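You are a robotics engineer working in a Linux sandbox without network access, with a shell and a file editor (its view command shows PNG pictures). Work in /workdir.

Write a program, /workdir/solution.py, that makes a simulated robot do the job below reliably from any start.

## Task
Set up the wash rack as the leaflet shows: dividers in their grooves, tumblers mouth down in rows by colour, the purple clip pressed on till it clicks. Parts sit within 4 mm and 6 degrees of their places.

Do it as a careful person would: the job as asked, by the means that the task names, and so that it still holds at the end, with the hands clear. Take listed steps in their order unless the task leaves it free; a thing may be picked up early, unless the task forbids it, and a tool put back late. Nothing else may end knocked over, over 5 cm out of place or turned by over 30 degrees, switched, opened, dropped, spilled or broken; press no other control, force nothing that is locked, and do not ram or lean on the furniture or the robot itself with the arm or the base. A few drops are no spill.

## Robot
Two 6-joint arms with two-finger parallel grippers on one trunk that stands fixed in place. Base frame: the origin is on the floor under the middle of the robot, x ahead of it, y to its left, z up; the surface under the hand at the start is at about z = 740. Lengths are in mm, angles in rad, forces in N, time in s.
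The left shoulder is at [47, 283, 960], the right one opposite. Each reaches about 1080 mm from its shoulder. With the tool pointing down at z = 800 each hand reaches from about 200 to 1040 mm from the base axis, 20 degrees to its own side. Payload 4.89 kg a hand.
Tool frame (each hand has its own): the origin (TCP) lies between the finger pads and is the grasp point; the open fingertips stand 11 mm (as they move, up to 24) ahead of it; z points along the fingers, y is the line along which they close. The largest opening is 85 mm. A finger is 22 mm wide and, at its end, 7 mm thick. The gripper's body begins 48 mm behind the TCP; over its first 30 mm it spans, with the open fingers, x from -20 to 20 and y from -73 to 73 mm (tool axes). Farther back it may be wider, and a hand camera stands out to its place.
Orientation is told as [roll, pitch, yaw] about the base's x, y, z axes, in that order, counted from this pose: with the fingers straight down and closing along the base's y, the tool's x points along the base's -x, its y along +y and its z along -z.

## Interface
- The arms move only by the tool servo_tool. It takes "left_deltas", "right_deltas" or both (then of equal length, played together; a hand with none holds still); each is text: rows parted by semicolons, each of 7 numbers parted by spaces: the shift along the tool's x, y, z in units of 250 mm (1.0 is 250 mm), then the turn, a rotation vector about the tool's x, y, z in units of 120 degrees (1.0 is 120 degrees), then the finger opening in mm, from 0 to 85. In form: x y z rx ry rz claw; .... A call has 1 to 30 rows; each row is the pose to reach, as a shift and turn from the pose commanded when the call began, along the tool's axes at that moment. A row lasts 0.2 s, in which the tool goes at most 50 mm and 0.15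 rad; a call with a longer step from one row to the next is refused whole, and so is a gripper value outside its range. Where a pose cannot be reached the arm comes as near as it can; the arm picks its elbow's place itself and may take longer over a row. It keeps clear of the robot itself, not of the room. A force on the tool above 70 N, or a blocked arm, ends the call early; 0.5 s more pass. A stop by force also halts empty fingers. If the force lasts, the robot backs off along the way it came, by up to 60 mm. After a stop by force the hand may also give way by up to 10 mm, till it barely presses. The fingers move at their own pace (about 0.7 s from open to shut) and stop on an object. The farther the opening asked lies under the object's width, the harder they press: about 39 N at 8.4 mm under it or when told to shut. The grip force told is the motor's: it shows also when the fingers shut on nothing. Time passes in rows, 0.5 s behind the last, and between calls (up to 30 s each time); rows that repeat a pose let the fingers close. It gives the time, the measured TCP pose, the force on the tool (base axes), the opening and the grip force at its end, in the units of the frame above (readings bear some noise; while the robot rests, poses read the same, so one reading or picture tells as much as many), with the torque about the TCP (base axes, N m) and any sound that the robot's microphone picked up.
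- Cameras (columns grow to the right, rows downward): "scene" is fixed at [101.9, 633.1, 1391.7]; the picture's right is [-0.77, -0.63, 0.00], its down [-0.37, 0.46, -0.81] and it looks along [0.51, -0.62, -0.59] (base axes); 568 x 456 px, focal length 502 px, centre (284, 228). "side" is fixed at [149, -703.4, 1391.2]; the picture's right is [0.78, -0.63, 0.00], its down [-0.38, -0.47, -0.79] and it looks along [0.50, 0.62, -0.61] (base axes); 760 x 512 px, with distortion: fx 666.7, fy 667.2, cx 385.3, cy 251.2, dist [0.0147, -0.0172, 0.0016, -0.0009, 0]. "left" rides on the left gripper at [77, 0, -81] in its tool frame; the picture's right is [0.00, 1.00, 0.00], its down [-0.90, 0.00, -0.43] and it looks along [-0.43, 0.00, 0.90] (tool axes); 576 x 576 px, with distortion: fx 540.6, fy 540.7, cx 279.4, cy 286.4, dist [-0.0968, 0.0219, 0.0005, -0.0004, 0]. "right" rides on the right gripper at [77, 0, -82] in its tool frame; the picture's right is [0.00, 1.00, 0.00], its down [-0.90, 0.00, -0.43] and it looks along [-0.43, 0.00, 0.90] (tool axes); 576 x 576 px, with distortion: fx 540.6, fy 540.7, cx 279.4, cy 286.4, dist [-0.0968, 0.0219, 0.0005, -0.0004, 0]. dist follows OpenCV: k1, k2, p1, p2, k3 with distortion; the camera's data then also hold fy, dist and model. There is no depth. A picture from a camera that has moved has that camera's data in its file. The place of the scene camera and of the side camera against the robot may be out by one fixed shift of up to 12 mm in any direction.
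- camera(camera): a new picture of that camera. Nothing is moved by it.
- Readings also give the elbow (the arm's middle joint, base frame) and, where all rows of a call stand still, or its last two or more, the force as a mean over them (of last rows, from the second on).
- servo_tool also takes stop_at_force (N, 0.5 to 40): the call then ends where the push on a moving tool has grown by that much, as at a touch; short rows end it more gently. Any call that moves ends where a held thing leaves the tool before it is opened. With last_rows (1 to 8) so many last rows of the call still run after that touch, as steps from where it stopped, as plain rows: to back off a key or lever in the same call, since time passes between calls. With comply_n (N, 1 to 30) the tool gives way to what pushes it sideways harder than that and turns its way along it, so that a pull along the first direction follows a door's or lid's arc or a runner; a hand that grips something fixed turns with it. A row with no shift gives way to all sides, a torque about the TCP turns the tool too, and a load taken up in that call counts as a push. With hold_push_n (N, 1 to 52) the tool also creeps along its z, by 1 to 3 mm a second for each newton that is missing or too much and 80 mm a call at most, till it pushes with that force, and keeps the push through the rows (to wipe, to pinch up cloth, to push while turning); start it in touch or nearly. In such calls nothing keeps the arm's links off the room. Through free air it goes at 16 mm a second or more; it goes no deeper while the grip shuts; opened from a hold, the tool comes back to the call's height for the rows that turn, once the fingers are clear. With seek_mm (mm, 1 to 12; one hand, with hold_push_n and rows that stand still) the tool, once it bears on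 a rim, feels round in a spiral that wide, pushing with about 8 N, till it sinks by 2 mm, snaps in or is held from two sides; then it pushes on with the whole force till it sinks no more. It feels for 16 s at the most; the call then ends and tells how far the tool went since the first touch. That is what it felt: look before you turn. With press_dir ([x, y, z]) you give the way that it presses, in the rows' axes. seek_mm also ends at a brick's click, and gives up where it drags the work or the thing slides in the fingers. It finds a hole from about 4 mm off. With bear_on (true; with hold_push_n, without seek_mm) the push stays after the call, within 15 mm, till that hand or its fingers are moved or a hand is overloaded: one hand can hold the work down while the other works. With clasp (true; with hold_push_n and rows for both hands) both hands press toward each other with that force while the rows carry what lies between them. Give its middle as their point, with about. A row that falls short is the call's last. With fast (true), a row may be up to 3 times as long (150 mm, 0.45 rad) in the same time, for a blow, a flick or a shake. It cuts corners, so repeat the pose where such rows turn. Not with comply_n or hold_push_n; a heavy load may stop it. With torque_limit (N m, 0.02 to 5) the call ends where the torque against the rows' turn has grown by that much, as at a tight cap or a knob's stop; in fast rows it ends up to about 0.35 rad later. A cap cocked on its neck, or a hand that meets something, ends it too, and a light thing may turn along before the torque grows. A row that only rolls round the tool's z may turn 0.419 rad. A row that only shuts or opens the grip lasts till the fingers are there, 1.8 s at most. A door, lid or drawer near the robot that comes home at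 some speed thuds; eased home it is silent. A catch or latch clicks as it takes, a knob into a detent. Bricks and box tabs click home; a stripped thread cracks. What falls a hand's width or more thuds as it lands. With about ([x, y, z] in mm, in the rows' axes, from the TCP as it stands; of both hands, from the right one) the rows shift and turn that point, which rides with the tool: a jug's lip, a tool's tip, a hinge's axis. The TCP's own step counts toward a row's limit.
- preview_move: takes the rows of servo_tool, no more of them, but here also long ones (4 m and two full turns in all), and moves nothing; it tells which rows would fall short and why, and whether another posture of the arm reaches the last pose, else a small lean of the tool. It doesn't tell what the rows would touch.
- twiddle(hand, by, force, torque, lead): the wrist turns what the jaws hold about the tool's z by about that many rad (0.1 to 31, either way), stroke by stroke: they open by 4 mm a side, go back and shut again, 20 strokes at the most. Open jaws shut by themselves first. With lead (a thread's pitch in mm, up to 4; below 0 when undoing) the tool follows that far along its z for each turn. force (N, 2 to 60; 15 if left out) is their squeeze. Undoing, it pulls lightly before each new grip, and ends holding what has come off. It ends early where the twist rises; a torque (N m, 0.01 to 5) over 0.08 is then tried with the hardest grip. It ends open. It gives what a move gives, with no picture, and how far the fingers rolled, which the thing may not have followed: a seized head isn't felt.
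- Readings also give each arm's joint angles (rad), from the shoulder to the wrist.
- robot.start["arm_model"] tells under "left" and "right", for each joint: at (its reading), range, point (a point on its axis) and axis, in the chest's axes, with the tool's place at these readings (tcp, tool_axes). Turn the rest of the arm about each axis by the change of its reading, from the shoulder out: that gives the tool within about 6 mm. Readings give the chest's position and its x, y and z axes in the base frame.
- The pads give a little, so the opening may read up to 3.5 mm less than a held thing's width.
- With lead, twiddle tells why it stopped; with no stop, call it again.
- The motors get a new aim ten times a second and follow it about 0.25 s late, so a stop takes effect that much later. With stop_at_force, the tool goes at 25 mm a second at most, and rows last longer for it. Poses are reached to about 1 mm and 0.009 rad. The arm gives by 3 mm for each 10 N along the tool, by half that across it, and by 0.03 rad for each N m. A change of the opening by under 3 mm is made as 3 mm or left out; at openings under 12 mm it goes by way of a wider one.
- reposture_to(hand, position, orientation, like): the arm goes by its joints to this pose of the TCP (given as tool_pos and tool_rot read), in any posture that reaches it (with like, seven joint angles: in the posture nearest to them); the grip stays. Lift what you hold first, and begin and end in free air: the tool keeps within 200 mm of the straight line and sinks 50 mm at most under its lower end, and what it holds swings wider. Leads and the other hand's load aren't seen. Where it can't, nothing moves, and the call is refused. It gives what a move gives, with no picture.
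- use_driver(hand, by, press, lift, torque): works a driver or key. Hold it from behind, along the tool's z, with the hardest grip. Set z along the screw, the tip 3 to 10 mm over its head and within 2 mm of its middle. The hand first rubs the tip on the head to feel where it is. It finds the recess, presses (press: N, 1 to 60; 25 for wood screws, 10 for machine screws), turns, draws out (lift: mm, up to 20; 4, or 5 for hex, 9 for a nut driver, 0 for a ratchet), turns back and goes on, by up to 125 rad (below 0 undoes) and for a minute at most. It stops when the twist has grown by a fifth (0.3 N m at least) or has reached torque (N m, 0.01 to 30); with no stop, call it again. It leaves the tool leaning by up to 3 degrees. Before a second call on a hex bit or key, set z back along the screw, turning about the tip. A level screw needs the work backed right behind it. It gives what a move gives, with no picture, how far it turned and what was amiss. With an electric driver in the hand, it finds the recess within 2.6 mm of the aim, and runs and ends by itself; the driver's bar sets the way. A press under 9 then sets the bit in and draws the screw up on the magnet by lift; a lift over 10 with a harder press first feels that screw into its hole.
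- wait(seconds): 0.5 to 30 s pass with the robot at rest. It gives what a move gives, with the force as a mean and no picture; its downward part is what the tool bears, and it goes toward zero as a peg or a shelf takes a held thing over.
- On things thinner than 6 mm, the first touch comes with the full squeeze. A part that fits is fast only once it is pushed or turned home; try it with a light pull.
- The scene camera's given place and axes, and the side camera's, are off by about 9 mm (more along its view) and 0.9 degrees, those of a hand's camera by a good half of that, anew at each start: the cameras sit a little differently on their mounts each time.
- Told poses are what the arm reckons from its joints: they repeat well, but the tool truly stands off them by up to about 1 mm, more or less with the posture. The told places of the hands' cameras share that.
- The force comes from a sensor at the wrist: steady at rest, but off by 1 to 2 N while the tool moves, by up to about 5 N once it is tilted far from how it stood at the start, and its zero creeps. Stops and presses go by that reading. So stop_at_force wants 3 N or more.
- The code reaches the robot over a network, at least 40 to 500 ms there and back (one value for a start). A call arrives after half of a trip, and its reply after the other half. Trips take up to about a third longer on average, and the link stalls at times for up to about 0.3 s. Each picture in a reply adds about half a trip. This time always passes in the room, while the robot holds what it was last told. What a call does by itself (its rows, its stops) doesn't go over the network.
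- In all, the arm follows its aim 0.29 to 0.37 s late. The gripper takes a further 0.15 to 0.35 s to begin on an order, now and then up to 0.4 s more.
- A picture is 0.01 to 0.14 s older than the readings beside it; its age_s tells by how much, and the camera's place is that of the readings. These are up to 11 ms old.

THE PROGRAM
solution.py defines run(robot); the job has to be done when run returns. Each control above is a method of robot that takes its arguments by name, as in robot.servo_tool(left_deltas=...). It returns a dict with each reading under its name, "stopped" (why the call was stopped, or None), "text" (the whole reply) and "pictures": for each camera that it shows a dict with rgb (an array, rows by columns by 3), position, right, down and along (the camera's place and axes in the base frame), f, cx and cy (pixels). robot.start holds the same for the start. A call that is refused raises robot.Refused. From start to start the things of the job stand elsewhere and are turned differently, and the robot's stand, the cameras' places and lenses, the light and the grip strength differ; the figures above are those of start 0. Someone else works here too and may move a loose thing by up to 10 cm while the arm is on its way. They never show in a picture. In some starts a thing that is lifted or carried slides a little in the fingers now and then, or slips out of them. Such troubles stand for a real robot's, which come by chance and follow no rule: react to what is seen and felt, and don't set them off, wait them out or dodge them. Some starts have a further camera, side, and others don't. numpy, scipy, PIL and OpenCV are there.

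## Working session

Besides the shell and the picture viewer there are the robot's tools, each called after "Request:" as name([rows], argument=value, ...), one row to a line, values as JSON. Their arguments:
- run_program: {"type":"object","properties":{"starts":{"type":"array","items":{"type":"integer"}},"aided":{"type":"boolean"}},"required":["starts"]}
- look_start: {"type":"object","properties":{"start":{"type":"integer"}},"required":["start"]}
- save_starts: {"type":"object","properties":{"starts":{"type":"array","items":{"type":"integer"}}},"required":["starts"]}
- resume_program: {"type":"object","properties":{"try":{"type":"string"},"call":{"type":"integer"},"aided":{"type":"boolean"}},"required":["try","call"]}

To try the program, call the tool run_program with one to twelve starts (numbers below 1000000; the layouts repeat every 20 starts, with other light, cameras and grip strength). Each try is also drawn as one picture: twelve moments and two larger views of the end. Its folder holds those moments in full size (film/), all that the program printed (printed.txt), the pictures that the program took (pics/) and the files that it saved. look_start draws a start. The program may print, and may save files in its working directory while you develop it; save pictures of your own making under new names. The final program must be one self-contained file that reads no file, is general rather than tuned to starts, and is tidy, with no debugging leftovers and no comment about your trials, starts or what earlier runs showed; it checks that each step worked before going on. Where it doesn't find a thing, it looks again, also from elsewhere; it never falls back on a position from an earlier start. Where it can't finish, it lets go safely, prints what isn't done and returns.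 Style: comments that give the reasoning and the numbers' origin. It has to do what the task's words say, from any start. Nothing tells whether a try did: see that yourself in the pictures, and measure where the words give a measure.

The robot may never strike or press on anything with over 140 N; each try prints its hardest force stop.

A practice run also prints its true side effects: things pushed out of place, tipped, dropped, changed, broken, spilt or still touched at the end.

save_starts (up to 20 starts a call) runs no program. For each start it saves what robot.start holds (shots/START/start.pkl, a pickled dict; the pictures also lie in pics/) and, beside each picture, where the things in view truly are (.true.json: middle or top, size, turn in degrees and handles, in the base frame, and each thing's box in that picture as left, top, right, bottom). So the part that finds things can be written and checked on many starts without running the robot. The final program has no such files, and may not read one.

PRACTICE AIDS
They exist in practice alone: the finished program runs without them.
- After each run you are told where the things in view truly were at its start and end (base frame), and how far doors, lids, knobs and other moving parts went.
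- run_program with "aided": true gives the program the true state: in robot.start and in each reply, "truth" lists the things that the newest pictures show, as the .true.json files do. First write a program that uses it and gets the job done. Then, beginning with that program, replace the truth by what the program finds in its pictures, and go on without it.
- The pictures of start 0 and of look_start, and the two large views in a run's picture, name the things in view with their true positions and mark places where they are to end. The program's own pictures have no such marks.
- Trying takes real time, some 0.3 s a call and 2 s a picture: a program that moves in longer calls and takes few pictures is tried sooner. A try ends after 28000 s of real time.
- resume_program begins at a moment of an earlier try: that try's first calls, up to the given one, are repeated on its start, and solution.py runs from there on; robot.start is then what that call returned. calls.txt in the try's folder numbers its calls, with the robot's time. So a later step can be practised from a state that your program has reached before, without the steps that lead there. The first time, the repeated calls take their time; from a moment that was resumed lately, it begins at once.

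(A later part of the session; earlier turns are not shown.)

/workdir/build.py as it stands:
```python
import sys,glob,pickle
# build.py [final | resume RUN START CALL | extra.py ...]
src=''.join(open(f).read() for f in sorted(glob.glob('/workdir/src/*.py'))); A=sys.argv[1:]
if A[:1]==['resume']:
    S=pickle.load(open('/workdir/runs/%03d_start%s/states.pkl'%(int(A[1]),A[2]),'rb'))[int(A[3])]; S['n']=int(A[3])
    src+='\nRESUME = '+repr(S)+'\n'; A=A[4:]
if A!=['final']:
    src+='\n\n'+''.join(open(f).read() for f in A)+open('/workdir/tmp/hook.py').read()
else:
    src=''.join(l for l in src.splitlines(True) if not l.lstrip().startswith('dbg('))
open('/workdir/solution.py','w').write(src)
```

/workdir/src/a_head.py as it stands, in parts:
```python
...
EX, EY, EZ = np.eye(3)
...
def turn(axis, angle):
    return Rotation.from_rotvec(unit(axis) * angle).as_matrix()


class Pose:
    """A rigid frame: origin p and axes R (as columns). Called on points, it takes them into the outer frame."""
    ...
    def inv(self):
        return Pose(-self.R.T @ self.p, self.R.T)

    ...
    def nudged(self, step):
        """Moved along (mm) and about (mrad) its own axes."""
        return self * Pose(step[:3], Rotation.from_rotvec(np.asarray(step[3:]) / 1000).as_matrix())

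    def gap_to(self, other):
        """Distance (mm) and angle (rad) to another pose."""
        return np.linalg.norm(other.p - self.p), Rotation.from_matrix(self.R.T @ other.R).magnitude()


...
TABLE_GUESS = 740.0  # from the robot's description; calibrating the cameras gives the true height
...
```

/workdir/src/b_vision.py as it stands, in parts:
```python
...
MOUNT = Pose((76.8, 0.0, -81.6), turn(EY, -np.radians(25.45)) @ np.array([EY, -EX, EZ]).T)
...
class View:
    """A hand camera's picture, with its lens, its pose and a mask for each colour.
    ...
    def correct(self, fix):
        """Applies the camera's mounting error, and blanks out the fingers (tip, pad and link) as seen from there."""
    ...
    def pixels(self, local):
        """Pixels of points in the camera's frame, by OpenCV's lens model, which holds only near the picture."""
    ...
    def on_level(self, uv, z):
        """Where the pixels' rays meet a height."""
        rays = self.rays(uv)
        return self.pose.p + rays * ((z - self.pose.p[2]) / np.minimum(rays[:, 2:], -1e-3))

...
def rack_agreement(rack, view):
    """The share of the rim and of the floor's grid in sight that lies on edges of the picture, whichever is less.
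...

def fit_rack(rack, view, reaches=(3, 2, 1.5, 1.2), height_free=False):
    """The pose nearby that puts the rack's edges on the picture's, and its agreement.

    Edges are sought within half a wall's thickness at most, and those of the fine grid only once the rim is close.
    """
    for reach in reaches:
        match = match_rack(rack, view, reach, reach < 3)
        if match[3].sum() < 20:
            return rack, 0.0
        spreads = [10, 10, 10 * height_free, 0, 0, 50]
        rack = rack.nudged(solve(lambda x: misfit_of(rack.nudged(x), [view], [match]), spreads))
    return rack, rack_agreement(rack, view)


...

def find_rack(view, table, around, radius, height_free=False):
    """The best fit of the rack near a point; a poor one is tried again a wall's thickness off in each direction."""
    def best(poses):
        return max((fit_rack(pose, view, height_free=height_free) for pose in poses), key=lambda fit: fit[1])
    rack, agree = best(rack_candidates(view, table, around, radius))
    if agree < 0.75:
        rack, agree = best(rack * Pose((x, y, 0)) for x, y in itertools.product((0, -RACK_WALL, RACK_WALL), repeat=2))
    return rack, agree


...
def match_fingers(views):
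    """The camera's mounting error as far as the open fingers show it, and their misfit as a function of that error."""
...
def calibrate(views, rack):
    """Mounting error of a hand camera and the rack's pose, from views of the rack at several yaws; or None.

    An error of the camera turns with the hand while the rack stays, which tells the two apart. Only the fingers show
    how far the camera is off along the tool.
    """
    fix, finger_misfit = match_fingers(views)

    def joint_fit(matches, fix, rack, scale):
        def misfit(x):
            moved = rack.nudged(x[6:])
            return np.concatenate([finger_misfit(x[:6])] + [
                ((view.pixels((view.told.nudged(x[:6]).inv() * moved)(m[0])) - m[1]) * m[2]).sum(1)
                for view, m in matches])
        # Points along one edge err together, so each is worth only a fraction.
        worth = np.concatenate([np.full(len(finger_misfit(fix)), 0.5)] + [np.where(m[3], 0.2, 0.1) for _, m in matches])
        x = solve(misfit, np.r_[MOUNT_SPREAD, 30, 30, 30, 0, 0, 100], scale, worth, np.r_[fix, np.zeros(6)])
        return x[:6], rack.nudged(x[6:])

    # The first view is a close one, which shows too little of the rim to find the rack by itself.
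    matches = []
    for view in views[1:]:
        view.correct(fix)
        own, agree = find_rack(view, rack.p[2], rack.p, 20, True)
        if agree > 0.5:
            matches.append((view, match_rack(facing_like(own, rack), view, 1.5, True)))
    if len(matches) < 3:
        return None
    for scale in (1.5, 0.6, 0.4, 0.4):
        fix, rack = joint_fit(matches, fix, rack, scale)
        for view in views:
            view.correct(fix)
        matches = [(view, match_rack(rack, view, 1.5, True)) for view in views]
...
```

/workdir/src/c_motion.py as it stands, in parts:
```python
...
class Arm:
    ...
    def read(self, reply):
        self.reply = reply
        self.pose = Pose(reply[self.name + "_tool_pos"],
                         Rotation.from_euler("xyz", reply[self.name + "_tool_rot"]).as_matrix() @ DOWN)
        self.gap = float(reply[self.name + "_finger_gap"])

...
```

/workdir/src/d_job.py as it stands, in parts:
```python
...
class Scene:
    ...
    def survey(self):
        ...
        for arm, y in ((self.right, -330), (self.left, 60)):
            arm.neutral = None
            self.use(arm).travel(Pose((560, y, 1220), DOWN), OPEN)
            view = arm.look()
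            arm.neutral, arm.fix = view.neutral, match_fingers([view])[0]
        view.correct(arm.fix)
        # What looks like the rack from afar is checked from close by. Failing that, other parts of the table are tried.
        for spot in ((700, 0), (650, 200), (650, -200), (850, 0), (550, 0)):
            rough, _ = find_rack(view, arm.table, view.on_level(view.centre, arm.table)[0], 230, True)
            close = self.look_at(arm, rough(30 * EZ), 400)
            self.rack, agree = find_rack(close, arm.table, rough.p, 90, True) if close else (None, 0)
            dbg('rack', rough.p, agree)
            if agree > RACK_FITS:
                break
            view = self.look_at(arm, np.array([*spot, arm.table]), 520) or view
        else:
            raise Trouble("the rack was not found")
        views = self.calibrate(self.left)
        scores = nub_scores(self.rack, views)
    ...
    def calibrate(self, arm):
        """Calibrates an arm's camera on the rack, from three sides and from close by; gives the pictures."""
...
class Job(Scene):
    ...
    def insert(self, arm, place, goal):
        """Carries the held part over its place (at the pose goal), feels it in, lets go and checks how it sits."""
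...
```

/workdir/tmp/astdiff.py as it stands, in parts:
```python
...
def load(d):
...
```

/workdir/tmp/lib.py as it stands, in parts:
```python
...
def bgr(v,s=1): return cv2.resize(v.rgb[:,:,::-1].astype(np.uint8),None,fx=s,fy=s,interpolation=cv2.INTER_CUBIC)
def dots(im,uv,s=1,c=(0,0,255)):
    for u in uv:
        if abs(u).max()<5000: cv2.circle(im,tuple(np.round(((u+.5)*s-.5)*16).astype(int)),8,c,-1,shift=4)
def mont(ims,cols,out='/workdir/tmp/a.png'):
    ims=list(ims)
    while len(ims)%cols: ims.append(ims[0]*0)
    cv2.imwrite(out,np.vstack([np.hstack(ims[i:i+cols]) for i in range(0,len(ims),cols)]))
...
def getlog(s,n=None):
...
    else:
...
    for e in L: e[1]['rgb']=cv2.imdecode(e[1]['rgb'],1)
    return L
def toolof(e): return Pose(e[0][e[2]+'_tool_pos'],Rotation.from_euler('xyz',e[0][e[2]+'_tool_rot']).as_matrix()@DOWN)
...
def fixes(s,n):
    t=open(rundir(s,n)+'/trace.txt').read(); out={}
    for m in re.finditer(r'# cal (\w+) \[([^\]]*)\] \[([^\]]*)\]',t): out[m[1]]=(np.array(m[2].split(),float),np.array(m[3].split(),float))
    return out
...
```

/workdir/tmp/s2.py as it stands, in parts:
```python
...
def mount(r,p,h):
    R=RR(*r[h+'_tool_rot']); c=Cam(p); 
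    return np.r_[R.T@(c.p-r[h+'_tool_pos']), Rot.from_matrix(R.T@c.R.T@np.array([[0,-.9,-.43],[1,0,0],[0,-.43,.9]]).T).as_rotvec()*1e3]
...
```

Request:
run_program(starts=[71,82,83,84,85,86,87,88,89,90,91,92])

```text
start 71: the program ran to its end; ended at 946 s after 394 calls; force stops 0; side effects: none; picture: runs/027_start71/film.png
truly, at the start (base frame, mm): 
truly, at the end (base frame, mm): wash rack middle [729.0, 68.0, 774.0], turned 102.0 degrees; divider middle [737.0, 33.0, 771.0], turned 12.0 degrees; divider middle [696.0, 60.0, 771.0], turned -78.0 degrees; divider middle [723.0, 102.0, 771.0], turned 12.0 degrees; divider middle [764.0, 75.0, 771.0], turned -78.0 degrees; tumbler middle [647.0, 122.0, 789.0], turned -32.0 degrees; tumbler middle [661.0, 53.0, 789.0], turned -83.0 degrees; tumbler middle [675.0, -15.0, 789.0], turned -60.0 degrees; tumbler middle [729.0, 68.0, 789.0], turned -39.0 degrees; tumbler middle [743.0, -1.0, 789.0], turned -98.0 degrees; tumbler middle [715.0, 137.0, 789.0], turned 7.0 degrees; tumbler middle [812.0, 14.0, 789.0], turned -60.0 degrees; tumbler middle [786.0, 150.0, 789.0], turned -66.0 degrees; tumbler middle [798.0, 83.0, 789.0], turned -74.0 degrees; rack clip middle [833.0, 89.0, 802.0], turned -79.0 degrees
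Trouble: the blue divider slipped out of the hand
The rack is set up.

start 82: the program ran to its end; ended at 583 s after 323 calls; force stops 0; side effects: none; picture: runs/027_start82/film.png
truly, at the start (base frame, mm): 
truly, at the end (base frame, mm): wash rack middle [654.0, -55.0, 774.0], turned 79.0 degrees; divider middle [647.0, -89.0, 771.0], turned -11.0 degrees; divider middle [688.0, -62.0, 771.0], turned -101.0 degrees; divider middle [660.0, -21.0, 771.0], turned -12.0 degrees; divider middle [620.0, -47.0, 771.0], turned -101.0 degrees; tumbler middle [599.0, 29.0, 789.0], turned 7.0 degrees; tumbler middle [585.0, -41.0, 789.0], turned -80.0 degrees; tumbler middle [571.0, -110.0, 789.0], turned -95.0 degrees; tumbler middle [655.0, -54.0, 789.0], turned -77.0 degrees; tumbler middle [641.0, -123.0, 789.0], turned -79.0 degrees; tumbler middle [669.0, 14.0, 789.0], turned -7.0 degrees; tumbler middle [737.0, 0.0, 789.0], turned -4.0 degrees; tumbler middle [723.0, -70.0, 789.0], turned -104.0 degrees; tumbler middle [709.0, -137.0, 789.0], turned -103.0 degrees; rack clip middle [758.0, -76.0, 802.0], turned -101.0 degrees
The rack is set up.

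start 83: the program ran to its end; ended at 682 s after 361 calls; force stops 0; side effects: none; picture: runs/027_start83/film.png
truly, at the start (base frame, mm): 
truly, at the end (base frame, mm): wash rack middle [761.0, 49.0, 774.0], turned 127.0 degrees; divider middle [782.0, 21.0, 771.0], turned 37.0 degrees; divider middle [733.0, 28.0, 771.0], turned -53.0 degrees; divider middle [740.0, 78.0, 771.0], turned 37.0 degrees; divider middle [789.0, 70.0, 771.0], turned -53.0 degrees; tumbler middle [706.0, 8.0, 789.0], turned -20.0 degrees; tumbler middle [663.0, 64.0, 789.0], turned -156.0 degrees; tumbler middle [746.0, -49.0, 789.0], turned -13.0 degrees; tumbler middle [719.0, 105.0, 789.0], turned -116.0 degrees; tumbler middle [803.0, -7.0, 789.0], turned -40.0 degrees; tumbler middle [761.0, 48.0, 789.0], turned -93.0 degrees; tumbler middle [859.0, 35.0, 789.0], turned -49.0 degrees; tumbler middle [775.0, 147.0, 789.0], turned -139.0 degrees; tumbler middle [817.0, 91.0, 789.0], turned -84.0 degrees; rack clip middle [846.0, 113.0, 802.0], turned -54.0 degrees
The rack is set up.

start 84: the program ran to its end; ended at 636 s after 340 calls; force stops 0; side effects: none; picture: runs/027_start84/film.png
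truly, at the start (base frame, mm): 
truly, at the end (base frame, mm): wash rack middle [749.0, 47.0, 774.0], turned -40.0 degrees; divider middle [723.0, 70.0, 771.0], turned 49.0 degrees; divider middle [727.0, 20.0, 771.0], turned -41.0 degrees; divider middle [776.0, 24.0, 771.0], turned 50.0 degrees; divider middle [772.0, 74.0, 771.0], turned -41.0 degrees; tumbler middle [796.0, 101.0, 789.0], turned -118.0 degrees; tumbler middle [849.0, 56.0, 789.0], turned -60.0 degrees; tumbler middle [742.0, 147.0, 789.0], turned -59.0 degrees; tumbler middle [750.0, 48.0, 789.0], turned -117.0 degrees; tumbler middle [696.0, 93.0, 789.0], turned -57.0 degrees; tumbler middle [803.0, 2.0, 789.0], turned -84.0 degrees; tumbler middle [704.0, -5.0, 789.0], turned -12.0 degrees; tumbler middle [759.0, -51.0, 789.0], turned -71.0 degrees; tumbler middle [651.0, 40.0, 789.0], turned -52.0 degrees; rack clip middle [681.0, -33.0, 802.0], turned 140.0 degrees
The rack is set up.

start 85: the program ran to its end; ended at 624 s after 323 calls; force stops 0; side effects: none; picture: runs/027_start85/film.png
truly, at the start (base frame, mm): 
truly, at the end (base frame, mm): wash rack middle [655.0, 99.0, 774.0], turned 41.0 degrees; divider middle [629.0, 76.0, 771.0], turned -49.0 degrees; divider middle [679.0, 73.0, 771.0], turned 42.0 degrees; divider middle [681.0, 122.0, 771.0], turned -48.0 degrees; divider middle [631.0, 125.0, 771.0], turned 42.0 degrees; tumbler middle [557.0, 106.0, 789.0], turned -78.0 degrees; tumbler middle [661.0, 198.0, 789.0], turned 12.0 degrees; tumbler middle [610.0, 152.0, 789.0], turned -15.0 degrees; tumbler middle [707.0, 146.0, 789.0], turned -99.0 degrees; tumbler middle [603.0, 53.0, 789.0], turned -69.0 degrees; tumbler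 middle [657.0, 99.0, 789.0], turned -83.0 degrees; tumbler middle [649.0, 0.0, 789.0], turned -141.0 degrees; tumbler middle [702.0, 46.0, 789.0], turned -160.0 degrees; tumbler middle [754.0, 94.0, 789.0], turned -50.0 degrees; rack clip middle [725.0, 20.0, 802.0], turned -138.0 degrees; divider holder middle [665.0, 412.0, 751.0], turned -116.0 degrees
The rack is set up.

start 86: the program ran to its end; ended at 734 s after 403 calls; force stops 0; side effects: none; picture: runs/027_start86/film.png
truly, at the start (base frame, mm): 
truly, at the end (base frame, mm): wash rack middle [838.0, 70.0, 774.0], turned -164.0 degrees; divider middle [872.0, 79.0, 771.0], turned -74.0 degrees; divider middle [828.0, 103.0, 771.0], turned 16.0 degrees; divider middle [804.0, 60.0, 771.0], turned -74.0 degrees; divider middle [847.0, 37.0, 771.0], turned 16.0 degrees; tumbler middle [857.0, 3.0, 789.0], turned -111.0 degrees; tumbler middle [791.0, -16.0, 789.0], turned -57.0 degrees; tumbler middle [925.0, 22.0, 789.0], turned -64.0 degrees; tumbler middle [771.0, 51.0, 789.0], turned -21.0 degrees; tumbler middle [906.0, 90.0, 789.0], turned -105.0 degrees; tumbler middle [839.0, 71.0, 789.0], turned -11.0 degrees; tumbler middle [752.0, 119.0, 789.0], turned -15.0 degrees; tumbler middle [818.0, 137.0, 789.0], turned -43.0 degrees; tumbler middle [887.0, 157.0, 789.0], turned -56.0 degrees; rack clip middle [809.0, 172.0, 802.0], turned -165.0 degrees
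Trouble: the left camera could not be calibrated on the rack
Trouble: the orange tumbler is not where it was
The rack is set up.

start 87: the program ran to its end; ended at 811 s after 373 calls; force stops 0; side effects: none; picture: runs/027_start87/film.png
truly, at the start (base frame, mm): 
truly, at the end (base frame, mm): wash rack middle [812.0, 79.0, 774.0], turned -9.0 degrees; divider middle [777.0, 85.0, 771.0], turned -99.0 degrees; divider middle [807.0, 45.0, 771.0], turned -9.0 degrees; divider middle [846.0, 74.0, 771.0], turned -99.0 degrees; divider middle [817.0, 114.0, 771.0], turned -9.0 degrees; tumbler middle [824.0, 149.0, 789.0], turned -98.0 degrees; tumbler middle [893.0, 138.0, 789.0], turned -130.0 degrees; tumbler middle [754.0, 158.0, 789.0], turned -75.0 degrees; tumbler middle [813.0, 79.0, 789.0], turned -76.0 degrees; tumbler middle [744.0, 89.0, 789.0], turned -100.0 degrees; tumbler middle [882.0, 69.0, 789.0], turned -60.0 degrees; tumbler middle [802.0, 11.0, 789.0], turned 14.0 degrees; tumbler middle [871.0, 0.0, 789.0], turned -56.0 degrees; tumbler middle [733.0, 21.0, 789.0], turned 10.0 degrees; rack clip middle [796.0, -26.0, 802.0], turned -9.0 degrees
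Trouble: the orange tumbler slipped out of the hand
The rack is set up.

start 88: the program ran to its end; ended at 962 s after 411 calls; force stops 0; side effects: none; picture: runs/027_start88/film.png
truly, at the start (base frame, mm): 
truly, at the end (base frame, mm): wash rack middle [724.0, 102.0, 774.0], turned 96.0 degrees; divider middle [728.0, 68.0, 771.0], turned 6.0 degrees; divider middle [689.0, 99.0, 771.0], turned -84.0 degrees; divider middle [720.0, 137.0, 771.0], turned 6.0 degrees; divider middle [759.0, 106.0, 771.0], turned -84.0 degrees; tumbler middle [662.0, 25.0, 789.0], turned -82.0 degrees; tumbler middle [647.0, 165.0, 789.0], turned 20.0 degrees; tumbler middle [655.0, 95.0, 789.0], turned -48.0 degrees; tumbler middle [732.0, 33.0, 789.0], turned -118.0 degrees; tumbler middle [725.0, 103.0, 789.0], turned -45.0 degrees; tumbler middle [717.0, 172.0, 789.0], turned 11.0 degrees; tumbler middle [787.0, 180.0, 789.0], turned -67.0 degrees; tumbler middle [794.0, 110.0, 789.0], turned -113.0 degrees; tumbler middle [801.0, 40.0, 789.0], turned -57.0 degrees; rack clip middle [830.0, 114.0, 802.0], turned -84.0 degrees
The rack is set up.

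start 89: the program ran to its end; ended at 829 s after 412 calls; force stops 0; side effects: none; picture: runs/027_start89/film.png
truly, at the start (base frame, mm): 
truly, at the end (base frame, mm): wash rack middle [736.0, -80.0, 774.0], turned -85.0 degrees; divider middle [733.0, -45.0, 771.0], turned 5.0 degrees; divider middle [701.0, -83.0, 771.0], turned -85.0 degrees; divider middle [739.0, -114.0, 771.0], turned 5.0 degrees; divider middle [771.0, -77.0, 771.0], turned -85.0 degrees; tumbler middle [806.0, -74.0, 789.0], turned -94.0 degrees; tumbler middle [812.0, -142.0, 789.0], turned -5.0 degrees; tumbler middle [800.0, -4.0, 789.0], turned -66.0 degrees; tumbler middle [743.0, -148.0, 789.0], turned 29.0 degrees; tumbler middle [736.0, -79.0, 789.0], turned -60.0 degrees; tumbler middle [730.0, -10.0, 789.0], turned -101.0 degrees; tumbler middle [661.0, -15.0, 789.0], turned -167.0 degrees; tumbler middle [673.0, -156.0, 789.0], turned -133.0 degrees; tumbler middle [667.0, -86.0, 789.0], turned -82.0 degrees; rack clip middle [630.0, -88.0, 802.0], turned 95.0 degrees
Trouble: the red tumbler is not where it was
Trouble: the orange tumbler slipped out of the hand
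The rack is set up.

start 90: the program ran to its end; ended at 691 s after 356 calls; force stops 0; side effects: none; picture: runs/027_start90/film.png
truly, at the start (base frame, mm): 
truly, at the end (base frame, mm): wash rack middle [792.0, 26.0, 774.0], turned 69.0 degrees; divider middle [779.0, -7.0, 771.0], turned -21.0 degrees; divider middle [825.0, 13.0, 771.0], turned 69.0 degrees; divider middle [804.0, 58.0, 771.0], turned -21.0 degrees; divider middle [760.0, 38.0, 771.0], turned 69.0 degrees; tumbler middle [752.0, 116.0, 789.0], turned -25.0 degrees; tumbler middle [702.0, -14.0, 789.0], turned -116.0 degrees; tumbler middle [726.0, 52.0, 789.0], turned 15.0 degrees; tumbler middle [818.0, 93.0, 789.0], turned -18.0 degrees; tumbler middle [792.0, 27.0, 789.0], turned -84.0 degrees; tumbler middle [767.0, -39.0, 789.0], turned -130.0 degrees; tumbler middle [857.0, 1.0, 789.0], turned -165.0 degrees; tumbler middle [883.0, 66.0, 789.0], turned -68.0 degrees; tumbler middle [833.0, -64.0, 789.0], turned -98.0 degrees; rack clip middle [891.0, -13.0, 802.0], turned -112.0 degrees
The rack is set up.

start 91: the program ran to its end; ended at 887 s after 408 calls; force stops 0; side effects: none; picture: runs/027_start91/film.png
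truly, at the start (base frame, mm): 
truly, at the end (base frame, mm): wash rack middle [729.0, 68.0, 774.0], turned 102.0 degrees; divider middle [737.0, 33.0, 771.0], turned 12.0 degrees; divider middle [695.0, 59.0, 771.0], turned -78.0 degrees; divider middle [722.0, 102.0, 771.0], turned 12.0 degrees; divider middle [763.0, 74.0, 771.0], turned -78.0 degrees; tumbler middle [646.0, 122.0, 789.0], turned -32.0 degrees; tumbler middle [661.0, 53.0, 789.0], turned -83.0 degrees; tumbler middle [675.0, -15.0, 789.0], turned -60.0 degrees; tumbler middle [730.0, 69.0, 789.0], turned -42.0 degrees; tumbler middle [744.0, 0.0, 789.0], turned -102.0 degrees; tumbler middle [714.0, 137.0, 789.0], turned 3.0 degrees; tumbler middle [813.0, 13.0, 789.0], turned -60.0 degrees; tumbler middle [783.0, 152.0, 789.0], turned -66.0 degrees; tumbler middle [798.0, 81.0, 789.0], turned -75.0 degrees; rack clip middle [833.0, 89.0, 802.0], turned -78.0 degrees
Trouble: the right camera could not be calibrated on the rack
Trouble: the right camera could not be calibrated on the rack
The rack is set up.

start 92: the program ran to its end; ended at 842 s after 408 calls; force stops 0; side effects: none; picture: runs/027_start92/film.png
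truly, at the start (base frame, mm): 
truly, at the end (base frame, mm): wash rack middle [681.0, -30.0, 774.0], turned -113.0 degrees; divider middle [695.0, 2.0, 771.0], turned -22.0 degrees; divider middle [649.0, -17.0, 771.0], turned -112.0 degrees; divider middle [668.0, -62.0, 771.0], turned -22.0 degrees; divider middle [714.0, -43.0, 771.0], turned -112.0 degrees; tumbler middle [720.0, -121.0, 789.0], turned -39.0 degrees; tumbler middle [773.0, 8.0, 789.0], turned -99.0 degrees; tumbler middle [746.0, -56.0, 789.0], turned -19.0 degrees; tumbler middle [656.0, -93.0, 789.0], turned -4.0 degrees; tumbler middle [682.0, -30.0, 789.0], turned -84.0 degrees; tumbler middle [708.0, 35.0, 789.0], turned -115.0 degrees; tumbler middle [591.0, -68.0, 789.0], turned -21.0 degrees; tumbler middle [643.0, 61.0, 789.0], turned -142.0 degrees; tumbler middle [618.0, -3.0, 789.0], turned -105.0 degrees; rack clip middle [583.0, 11.0, 802.0], turned 68.0 degrees
Trouble: the yellow divider slipped out of the hand
Trouble: the red tumbler is not where it was
Trouble: the orange tumbler slipped out of the hand
The rack is set up.
```

```bash
cd /workdir && for s in 86 91; do echo == $s; grep -n "PIC\|#" runs/027_start$s/trace.txt | head -60 | cut -c1-150 | awk '/stock/{exit} {print}'; done; ls shots/5 shots/5/pics 2>/dev/null; python - <<'EOF'
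import json,glob
for f in glob.glob('/workdir/shots/5/**/*.true.json',recursive=True):
    d=json.load(open(f)); d=d if isinstance(d,list) else d.get('things',d)
    for t in d:
        if 'holder' in str(t): print(f,t)
EOF
```

```text
== 86
3:3 PIC 0 right
6:6 PIC 1 left
8:8 PIC 2 left
9:   # rack [849.69  66.95 727.53] 0.8974358974358975
11:10 PIC 3 left
13:12 PIC 4 left
15:14 PIC 5 left
17:16 PIC 6 left
18:   # TROUBLE the left camera could not be calibrated on the rack
21:19 PIC 7 right
24:22 PIC 8 left
26:24 PIC 9 left
27:   # rack [837.24  70.82 735.42] 0.958974358974359
29:26 PIC 10 left
31:28 PIC 11 left
33:30 PIC 12 left
35:32 PIC 13 left
36:   # cal left [ 0.71 -9.17 -1.99 -0.14 -4.44 -7.08] [837.41  70.38 738.26]
37:   # nubs [0.61 2.41 0.16 0.31]
40:35 PIC 14 right
42:37 PIC 15 right
44:39 PIC 16 right
46:41 PIC 17 right
47:   # cal right [ 2.57 -4.28  0.32 -4.96  4.51  9.08] [836.98  70.33 738.52]
49:43 PIC 18 right
== 91
3:3 PIC 0 right
6:6 PIC 1 left
8:8 PIC 2 left
9:   # rack [728.83  66.02 739.05] 0.955
11:10 PIC 3 left
13:12 PIC 4 left
15:14 PIC 5 left
17:16 PIC 6 left
18:   # cal left [-4.38  3.29  8.22  1.7   0.14  3.35] [728.38  67.82 739.54]
19:   # nubs [ 2.47 -0.11  0.09  0.36]
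22:19 PIC 7 right
24:21 PIC 8 right
26:23 PIC 9 right
28:25 PIC 10 right
29:   # TROUBLE the right camera could not be calibrated on the rack
31:27 PIC 11 right
34:30 PIC 12 left
36:32 PIC 13 left
37:   # rack [729.4   65.26 739.08] 0.98
39:34 PIC 14 left
41:36 PIC 15 left
43:38 PIC 16 left
45:40 PIC 17 left
46:   # cal left [-4.28  3.33  8.4   2.49 -0.12  3.86] [728.35  67.89 739.23]
47:   # nubs [ 2.47 -0.06  0.05  0.34]
50:43 PIC 18 right
52:45 PIC 19 right
54:47 PIC 20 right
56:49 PIC 21 right
57:   # TROUBLE the right camera could not be calibrated on the rack
59:51 PIC 22 right
62:54 PIC 23 left
64:56 PIC 24 left
65:   # rack [729.07  65.06 739.16] 0.95
67:58 PIC 25 left
69:60 PIC 26 left
71:62 PIC 27 left
73:64 PIC 28 left
74:   # cal left [-4.71  3.38  8.11  2.42  1.27  1.1 ] [728.3   67.82 739.49]
75:   # nubs [ 2.48 -0.07  0.06  0.31]
78:67 PIC 29 right
80:69 PIC 30 right
82:71 PIC 31 right
84:73 PIC 32 right
85:   # cal right [10.26  0.14 -9.89 16.8   6.45  0.21] [729.48  66.98 738.72]
87:75 PIC 33 right
shots/5:
pics
start.pkl

shots/5/pics:
000_left.json
000_left.png
000_right.json
000_right.png
000_scene.json
000_scene.png
000_side.json
000_side.png
```

```bash
cd /workdir && cat tmp/lib.py | head -24; cat tmp/t31.py
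```

```text
import glob,pickle,time,sys,os,json
for _f in sorted(glob.glob('/workdir/src/*.py')): exec(compile(open(_f).read(),_f,'exec'))
np.set_printoptions(precision=2,suppress=True,linewidth=170)
def yawof(P): return np.degrees(np.arctan2(P.R[1,0],P.R[0,0]))
def bgr(v,s=1): return cv2.resize(v.rgb[:,:,::-1].astype(np.uint8),None,fx=s,fy=s,interpolation=cv2.INTER_CUBIC)
def dots(im,uv,s=1,c=(0,0,255)):
    for u in uv:
        if abs(u).max()<5000: cv2.circle(im,tuple(np.round(((u+.5)*s-.5)*16).astype(int)),8,c,-1,shift=4)
def mont(ims,cols,out='/workdir/tmp/a.png'):
    ims=list(ims)
    while len(ims)%cols: ims.append(ims[0]*0)
    cv2.imwrite(out,np.vstack([np.hstack(ims[i:i+cols]) for i in range(0,len(ims),cols)]))
def rundir(s,n=None): return sorted(glob.glob(f'/workdir/runs/{"*" if n is None else "%03d"%n}_start{s}'))[-1]
def getlog(s,n=None):
    if os.path.exists(rundir(s,n)+'/log.pkl'): L=pickle.load(open(rundir(s,n)+'/log.pkl','rb'))
    else:
        L=[]; f=open(rundir(s,n)+'/log2.pkl','rb')
        while f.peek(1): L.append(pickle.load(f))
    for e in L: e[1]['rgb']=cv2.imdecode(e[1]['rgb'],1)
    return L
def toolof(e): return Pose(e[0][e[2]+'_tool_pos'],Rotation.from_euler('xyz',e[0][e[2]+'_tool_rot']).as_matrix()@DOWN)
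import re
def fixes(s,n):
    t=open(rundir(s,n)+'/trace.txt').read(); out={}
import lib
from lib import *
# t31.py start run : what the job would do next with the stray that was located last
s,n=int(sys.argv[1]),int(sys.argv[2])
F=pickle.load(open(rundir(s,n)+'/fits.pkl','rb'))
J=jobat(s,n,10**6)
f=max([f for f in F if f[1]>1][-4:],key=lambda f:f[5])
part=KINDS[f[2]](f[2],Pose(*f[4])); part.tidy_pose(J.left.table); J.loose.append(part); J.mislaid=None
class Done(Exception): pass
def stop(*a): raise Done()
Job.take=stop; Arm.travel=stop; Job.take_stock=lambda *a:None
t=time.time()
try: st=J.next_step(); st[0](*st[1:])
except Done: pass
except Trouble as e: print('FAIL',e)
print(part.centre,time.time()-t)
```

```bash
cd /workdir/tmp && cat > c1.py <<'EOF'
from lib import *
def calviews(L,ids,nt):
    vs=[View(L[i][1],nt,np.zeros(6),L[i][0][L[i][2]+'_finger_gap'],MOUNT) for i in ids]
    ms=[toolof(L[i]).inv()*v.told for i,v in zip(ids,vs)]
    m=Pose(np.mean([x.p for x in ms],0),Rotation.from_matrix([x.R for x in ms]).mean().as_matrix())
    for v in vs: v.mount=m
    return [vs[k] for k in (2,3,1,0)]
if __name__=='__main__':
  ims=[]
  for s,first,sets,rack in ((86,1,[(3,4,5,6),(10,11,12,13)],Pose((837.4,70.4,738.3),turn(EZ,np.radians(-164)))),(91,0,[(7,8,9,10),(18,19,20,21),(29,30,31,32)],Pose((728.4,67.8,739.5),turn(EZ,np.radians(102))))):
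    L=getlog(s,27); v0=View(L[first][1],None,np.zeros(6),85,MOUNT); print(s,'single',match_fingers([v0])[0])
    for ids in sets:
        vs=calviews(L,ids,v0.neutral); fix,mis=match_fingers(vs); r=mis(fix); print(ids,vs[0].mount.p,fix,len(r),np.median(abs(r)).round(2))
        for v in vs[1:]:
            v.correct(fix); own,a=find_rack(v,rack.p[2],rack.p,20,True); print('   ',own.p,round(a,2))
        out=calibrate(vs,rack); print('  ->',out and (out[0],out[1].p),[round(rack_agreement(out[1] if out else rack,v),2) for v in vs])
        if ids is sets[0]:
            v=copy.copy(vs[0]); v.rgb=np.mean([e.rgb for e in vs],0); im=bgr(v)
            edges = [((-11, 42.7, -12), (-11, 42.7, 5)), ((-6, 42.8, 11), (6, 42.8, 11)),((9.7, 44, 9.7), (9.7, 48.5, 9.7)), ((11, 44.1, -12), (11, 44.1, 5))]
            P=np.vstack([np.linspace(a, b, 10) * [1, side, 1] for side in (-1, 1) for a, b in edges])
            dots(im,v.pixels(v.mount.inv()(P)),1,(255,0,0)); dots(im,v.pixels(v.mount.nudged(fix).inv()(P)),1,(0,0,255)); ims.append(im)
  mont(ims,2)
EOF
python c1.py
```

```text
86 single [-4.05 -2.67 11.23  1.65 -0.28  4.4 ]
(3, 4, 5, 6) [ 77.38   0.04 -81.73] [ 0.41 -8.58 -1.71  5.18 -1.29 -6.66] 78 0.4
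    [838.1   71.12 737.37] 0.91
    [836.23  70.18 737.05] 0.96
    [836.72  71.39 737.3 ] 0.93
  -> (array([ 0.94, -9.27, -1.93, -0.  , -5.07, -5.96]), array([837.3 ,  70.45, 738.34])) [np.float64(0.96), np.float64(0.93), np.float64(0.96), np.float64(0.92)]
(10, 11, 12, 13) [ 77.42   0.08 -81.69] [ 0.32 -8.47 -1.77  5.09 -1.52 -7.53] 78 0.41
    [838.01  71.02 737.13] 0.92
    [836.52  69.86 737.11] 0.96
    [836.92  71.39 736.86] 0.9
  -> (array([ 0.71, -9.17, -1.99, -0.14, -4.44, -7.08]), array([837.41,  70.38, 738.26])) [np.float64(0.9), np.float64(0.91), np.float64(0.96), np.float64(0.93)]
91 single [ 10.32  -0.98 -10.54   1.72   1.81 -11.93]
(7, 8, 9, 10) [ 76.55  -0.1  -81.55] [ 9.96 -1.89 -9.27  2.16  7.48 -3.85] 71 0.48
    [731.08  64.44 740.69] 0.61
    [728.54  69.87 740.28] 0.48
    [732.21  68.46 740.71] 0.68
  -> None [np.float64(0.0), np.float64(0.07), np.float64(0.29), np.float64(0.36)]
(18, 19, 20, 21) [ 76.61   0.06 -81.56] [10.12 -1.74 -8.96  2.66  5.79 -3.14] 76 0.29
    [730.87  64.09 740.37] 0.62
    [728.8   69.99 740.49] 0.49
    [732.39  68.24 740.31] 0.64
  -> None [np.float64(0.0), np.float64(0.08), np.float64(0.18), np.float64(0.36)]
(29, 30, 31, 32) [ 76.51   0.01 -81.28] [10.13 -1.66 -9.31  2.59  5.87 -2.85] 76 0.33
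    [731.04  64.42 740.61] 0.61
    [729.06  70.05 740.8 ] 0.53
    [732.55  68.19 740.45] 0.67
  -> (array([10.26,  0.14, -9.89, 16.81,  6.45,  0.22]), array([729.48,  66.98, 738.72])) [np.float64(0.86), np.float64(0.94), np.float64(0.95), np.float64(0.98)]
```

View /workdir/tmp/a.png

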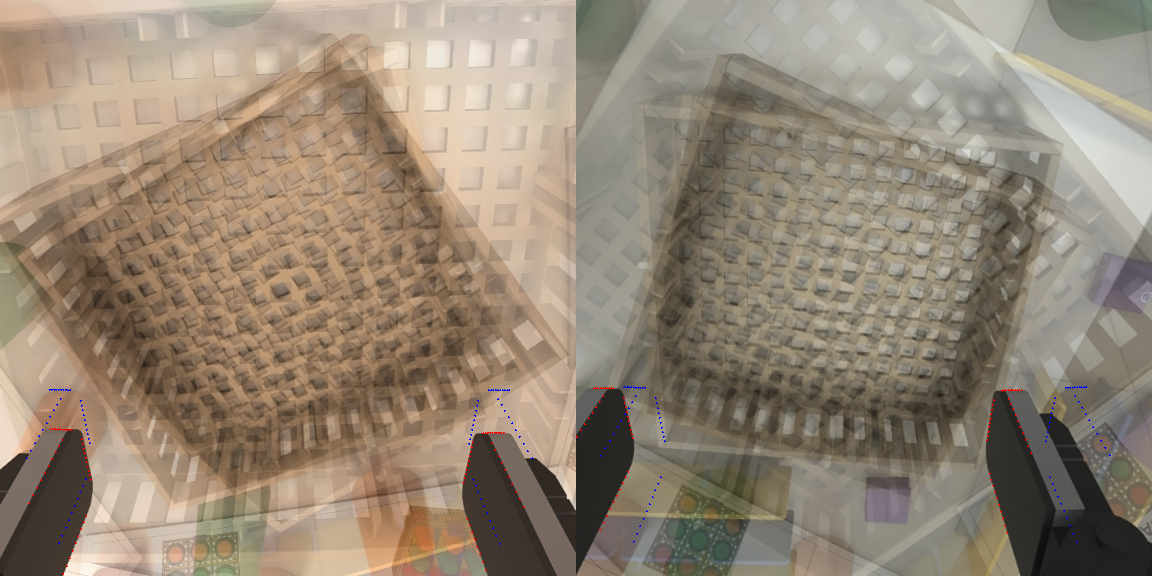

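```bash
cd /workdir/tmp && cat > c2.py <<'EOF'
import glob,re,numpy as np
np.set_printoptions(precision=1,suppress=True,linewidth=170)
D={}
for f in sorted(glob.glob('/workdir/runs/0[12]*_start*/trace.txt')):
    s=int(re.search(r'start(\d+)',f)[1]); t=open(f).read()
    for m in re.finditer(r'# cal (\w+) \[([^\]]*)\] \[([^\]]*)\]',t): D[s,m[1]]=np.r_[np.array(m[2].split(),float),float(m[3].split()[2])]
A=np.array(list(D.values())); print(len(A),'mean',A.mean(0),'sd',A.std(0),'min',A.min(0),'max',A.max(0))
EOF
python c2.py; ls -d ../runs/02[4-7]_start* | wc -l; nproc
```

```text
186 mean [  0.2  -0.1   0.2  -0.4   0.8   0.3 739.3] sd [2.9 3.3 6.  4.9 5.1 5.1 0.5] min [ -6.6  -9.2 -17.2 -11.1 -13.3 -13.8 738. ] max [ 10.3   8.7  12.8  16.8  11.7  14.4 740.6]
48
2
```

```bash
cd /workdir && cat > tmp/e3.py <<'EOF'
import sys; sys.path.insert(0,'/workdir/tmp'); from ed import *
sub(V,'''def fit_rack(rack, view, reaches=(3, 2, 1.5, 1.2), height_free=False):
    """The pose nearby that puts the rack's edges on the picture's, and its agreement.

    Edges are sought within half a wall's thickness at most, and those of the fine grid only once the rim is close.
    """
    for reach''','''def fit_rack(rack, view, reaches=(3, 2, 1.5, 1.2), calibrated=True):
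    """The pose nearby that puts the rack's edges on the picture's, and its agreement.

    Edges are sought within half a wall's thickness at most, and those of the fine grid only once the rim is close.
    To a camera that is not calibrated yet, the rack may also seem raised or tilted.
    """
    spreads = [10, 10, 0, 0, 0, 50] if calibrated else [10, 10, 10, 10, 10, 50]
    for reach''')
sub(V,'''        spreads = [10, 10, 10 * height_free, 0, 0, 50]
''','')
sub(V,'def find_rack(view, table, around, radius, height_free=False):','def find_rack(view, table, around, radius, calibrated=True):')
sub(V,'height_free=height_free','calibrated=calibrated')
sub(V,'''        own, agree = find_rack(view, rack.p[2], rack.p, 20, True)
''','''        own, agree = max((find_rack(view, table, rack.p, 30, calibrated=False) for table in (rack.p[2], TABLE_GUESS)),
                         key=lambda fit: fit[1])
''')
sub(V,'''    fix, finger_misfit = match_fingers(views)

    def joint''','''    fix, finger_misfit = match_fingers(views)
    rack = Pose(rack.p, turn(EZ, np.arctan2(rack.R[1, 0], rack.R[0, 0])))

    def joint''')
sub(J,'[0], 230, True)','[0], 230, calibrated=False)')
sub(J,'rough.p, 90, True)','rough.p, 90, calibrated=False)')
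EOF
cp -r src tmp/src_bak_027 && python tmp/e3.py && cd tmp && python c1.py && cat > c3.py <<'EOF'
# synthetic mounting errors on saved calibration pictures: c3.py SRC scale runs...
import sys,lib
from lib import *
for _f in sorted(glob.glob(sys.argv[1]+'/*.py')): exec(compile(open(_f).read(),_f,'exec'))
OLD='calibrated' not in find_rack.__code__.co_varnames
scale=float(sys.argv[2]); SD=np.array([3,3.3,6,5,5,5]); bad=0; tot=0; errs=[]
for d in sorted(sum((glob.glob('/workdir/runs/%03d_start*'%int(n)) for n in sys.argv[3:]),[])):
    s=int(d.split('start')[1]); n=int(d.split('/')[-1][:3]); t=open(d+'/trace.txt').read()
    if 'calibrated' in t: continue
    L=getlog(s,n); FX=fixes(s,n); rng=np.random.default_rng(s)
    ids=[int(x) for x in re.findall(r'PIC (\d+) left',t.split('# cal left')[0])]
    true=FX['left'][0]; want=rng.normal(size=6)*SD*scale; E=Pose().nudged(true)*Pose().nudged(want).inv()
    def mk(i,nt,m=MOUNT):
        v=View(L[i][1],nt,np.zeros(6),85,m*E); v.told=v.told*E; v.correct(np.zeros(6)); return v
    v0=mk(1,None); fx=match_fingers([v0])[0]; v0.correct(fx)
    rough,_=find_rack(v0,740,v0.on_level(v0.centre,740)[0],230,OLD)
    v=mk(ids[-5],v0.neutral); v.correct(fx); rack,ag=find_rack(v,740,FX['left'][1] if rough.gap_to(Pose(FX['left'][1]))[0]>80 else rough.p,90,OLD)
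    ms=[toolof(L[i]).inv()*View(L[i][1],None,np.zeros(6),85,MOUNT).told for i in ids[-4:]]
    m=Pose(np.mean([x.p for x in ms],0),Rotation.from_matrix([x.R for x in ms]).mean().as_matrix())
    vs=[mk(i,v0.neutral,m) for i in ids[-4:]]; vs=[vs[k] for k in (2,3,1,0)]
    out=calibrate(vs,rack) if ag>.6 else None; tot+=1
    if out is None: bad+=1; print(s,'FAIL',want.round(0),'single',fx.round(0),round(ag,2),'four',match_fingers(vs)[0].round(0))
    else: errs.append(np.r_[out[0]-want,out[1].p-FX['left'][1]])
print(bad,'of',tot,'rms',np.sqrt(np.mean(np.square(errs),0)),'max',np.abs(errs).max(0))
EOF
(timeout 550 python c3.py /workdir/tmp/src_bak_027 2 26 27 > o1.txt 2>&1 & timeout 550 python c3.py /workdir/src 2 26 27 > o2.txt 2>&1; wait); cat o1.txt; echo; cat o2.txt
```

```text
86 single [-4.05 -2.67 11.23  1.65 -0.28  4.4 ]
(3, 4, 5, 6) [ 77.38   0.04 -81.73] [ 0.41 -8.58 -1.71  5.18 -1.29 -6.66] 78 0.4
    [838.12  71.52 738.3 ] 0.88
    [835.97  69.7  738.3 ] 0.78
    [836.39  71.49 738.3 ] 0.85
  -> (array([ 0.94, -9.27, -1.93, -0.  , -5.07, -5.96]), array([837.3 ,  70.45, 738.34])) [np.float64(0.96), np.float64(0.93), np.float64(0.96), np.float64(0.92)]
(10, 11, 12, 13) [ 77.42   0.08 -81.69] [ 0.32 -8.47 -1.77  5.09 -1.52 -7.53] 78 0.41
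    [837.99  71.53 738.3 ] 0.84
    [836.27  69.44 738.3 ] 0.89
    [836.36  71.57 738.3 ] 0.81
  -> (array([ 0.71, -9.17, -1.99, -0.14, -4.44, -7.08]), array([837.41,  70.38, 738.26])) [np.float64(0.9), np.float64(0.91), np.float64(0.96), np.float64(0.93)]
91 single [ 10.32  -0.98 -10.54   1.72   1.81 -11.93]
(7, 8, 9, 10) [ 76.55  -0.1  -81.55] [ 9.96 -1.89 -9.27  2.16  7.48 -3.85] 71 0.48
    [731.29  63.93 739.5 ] 0.56
    [728.46  70.18 739.5 ] 0.43
    [732.76  68.65 739.5 ] 0.7
  -> (array([10.09, -0.1 , -9.47, 16.82,  7.25, -3.01]), array([729.32,  66.88, 738.53])) [np.float64(0.94), np.float64(0.94), np.float64(0.96), np.float64(0.96)]
(18, 19, 20, 21) [ 76.61   0.06 -81.56] [10.12 -1.74 -8.96  2.66  5.79 -3.14] 76 0.29
    [731.03  63.71 739.5 ] 0.59
    [728.69  70.39 739.5 ] 0.43
    [732.76  68.38 739.5 ] 0.72
  -> (array([10.36,  0.1 , -9.68, 17.04,  6.1 ,  0.99]), array([729.29,  66.89, 738.79])) [np.float64(0.92), np.float64(0.94), np.float64(0.96), np.float64(0.95)]
(29, 30, 31, 32) [ 76.51   0.01 -81.28] [10.13 -1.66 -9.31  2.59  5.87 -2.85] 76 0.33
    [731.24  63.96 739.5 ] 0.56
    [728.9   70.58 739.5 ] 0.39
    [733.    68.35 739.5 ] 0.71
  -> (array([10.26,  0.14, -9.89, 16.81,  6.45,  0.21]), array([729.48,  66.98, 738.72])) [np.float64(0.86), np.float64(0.94), np.float64(0.95), np.float64(0.98)]
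77 FAIL [  3.  -4.  32. -16.   7.  -1.] single [ 4. -2. 31.  2.  0. -1.] 0.6 four [ 3. -5. 29.  3.  0. -6.]
87 FAIL [ 3. -1.  6. 16. -7. -6.] single [ 3. -2.  6.  3. -0. -9.] 0.57 four [  2.  -2.   6.   3.  -0. -10.]
92 FAIL [-15.  -7. -16. -13.  -4.  11.] single [ -6.   0.   5.   1.  -7. -36.] 0.22 four [-4. -1. 10.  1. -2. -1.]
3 of 22 rms [0.2  0.15 0.18 0.47 0.63 2.62 0.01 0.01 0.19] max [0.7  0.44 0.55 1.61 2.21 8.13 0.05 0.03 0.6 ]

92 FAIL [-15.  -7. -16. -13.  -4.  11.] single [ -6.   0.   5.   1.  -7. -36.] 0.21 four [-4. -1. 10.  1. -2. -1.]
1 of 22 rms [0.19 0.16 0.24 0.45 0.6  2.5  0.01 0.01 0.26] max [0.7  0.44 0.79 1.6  2.21 8.13 0.05 0.03 0.84]
```

```bash
cd /workdir && python build.py
```

```text
(no output)
```

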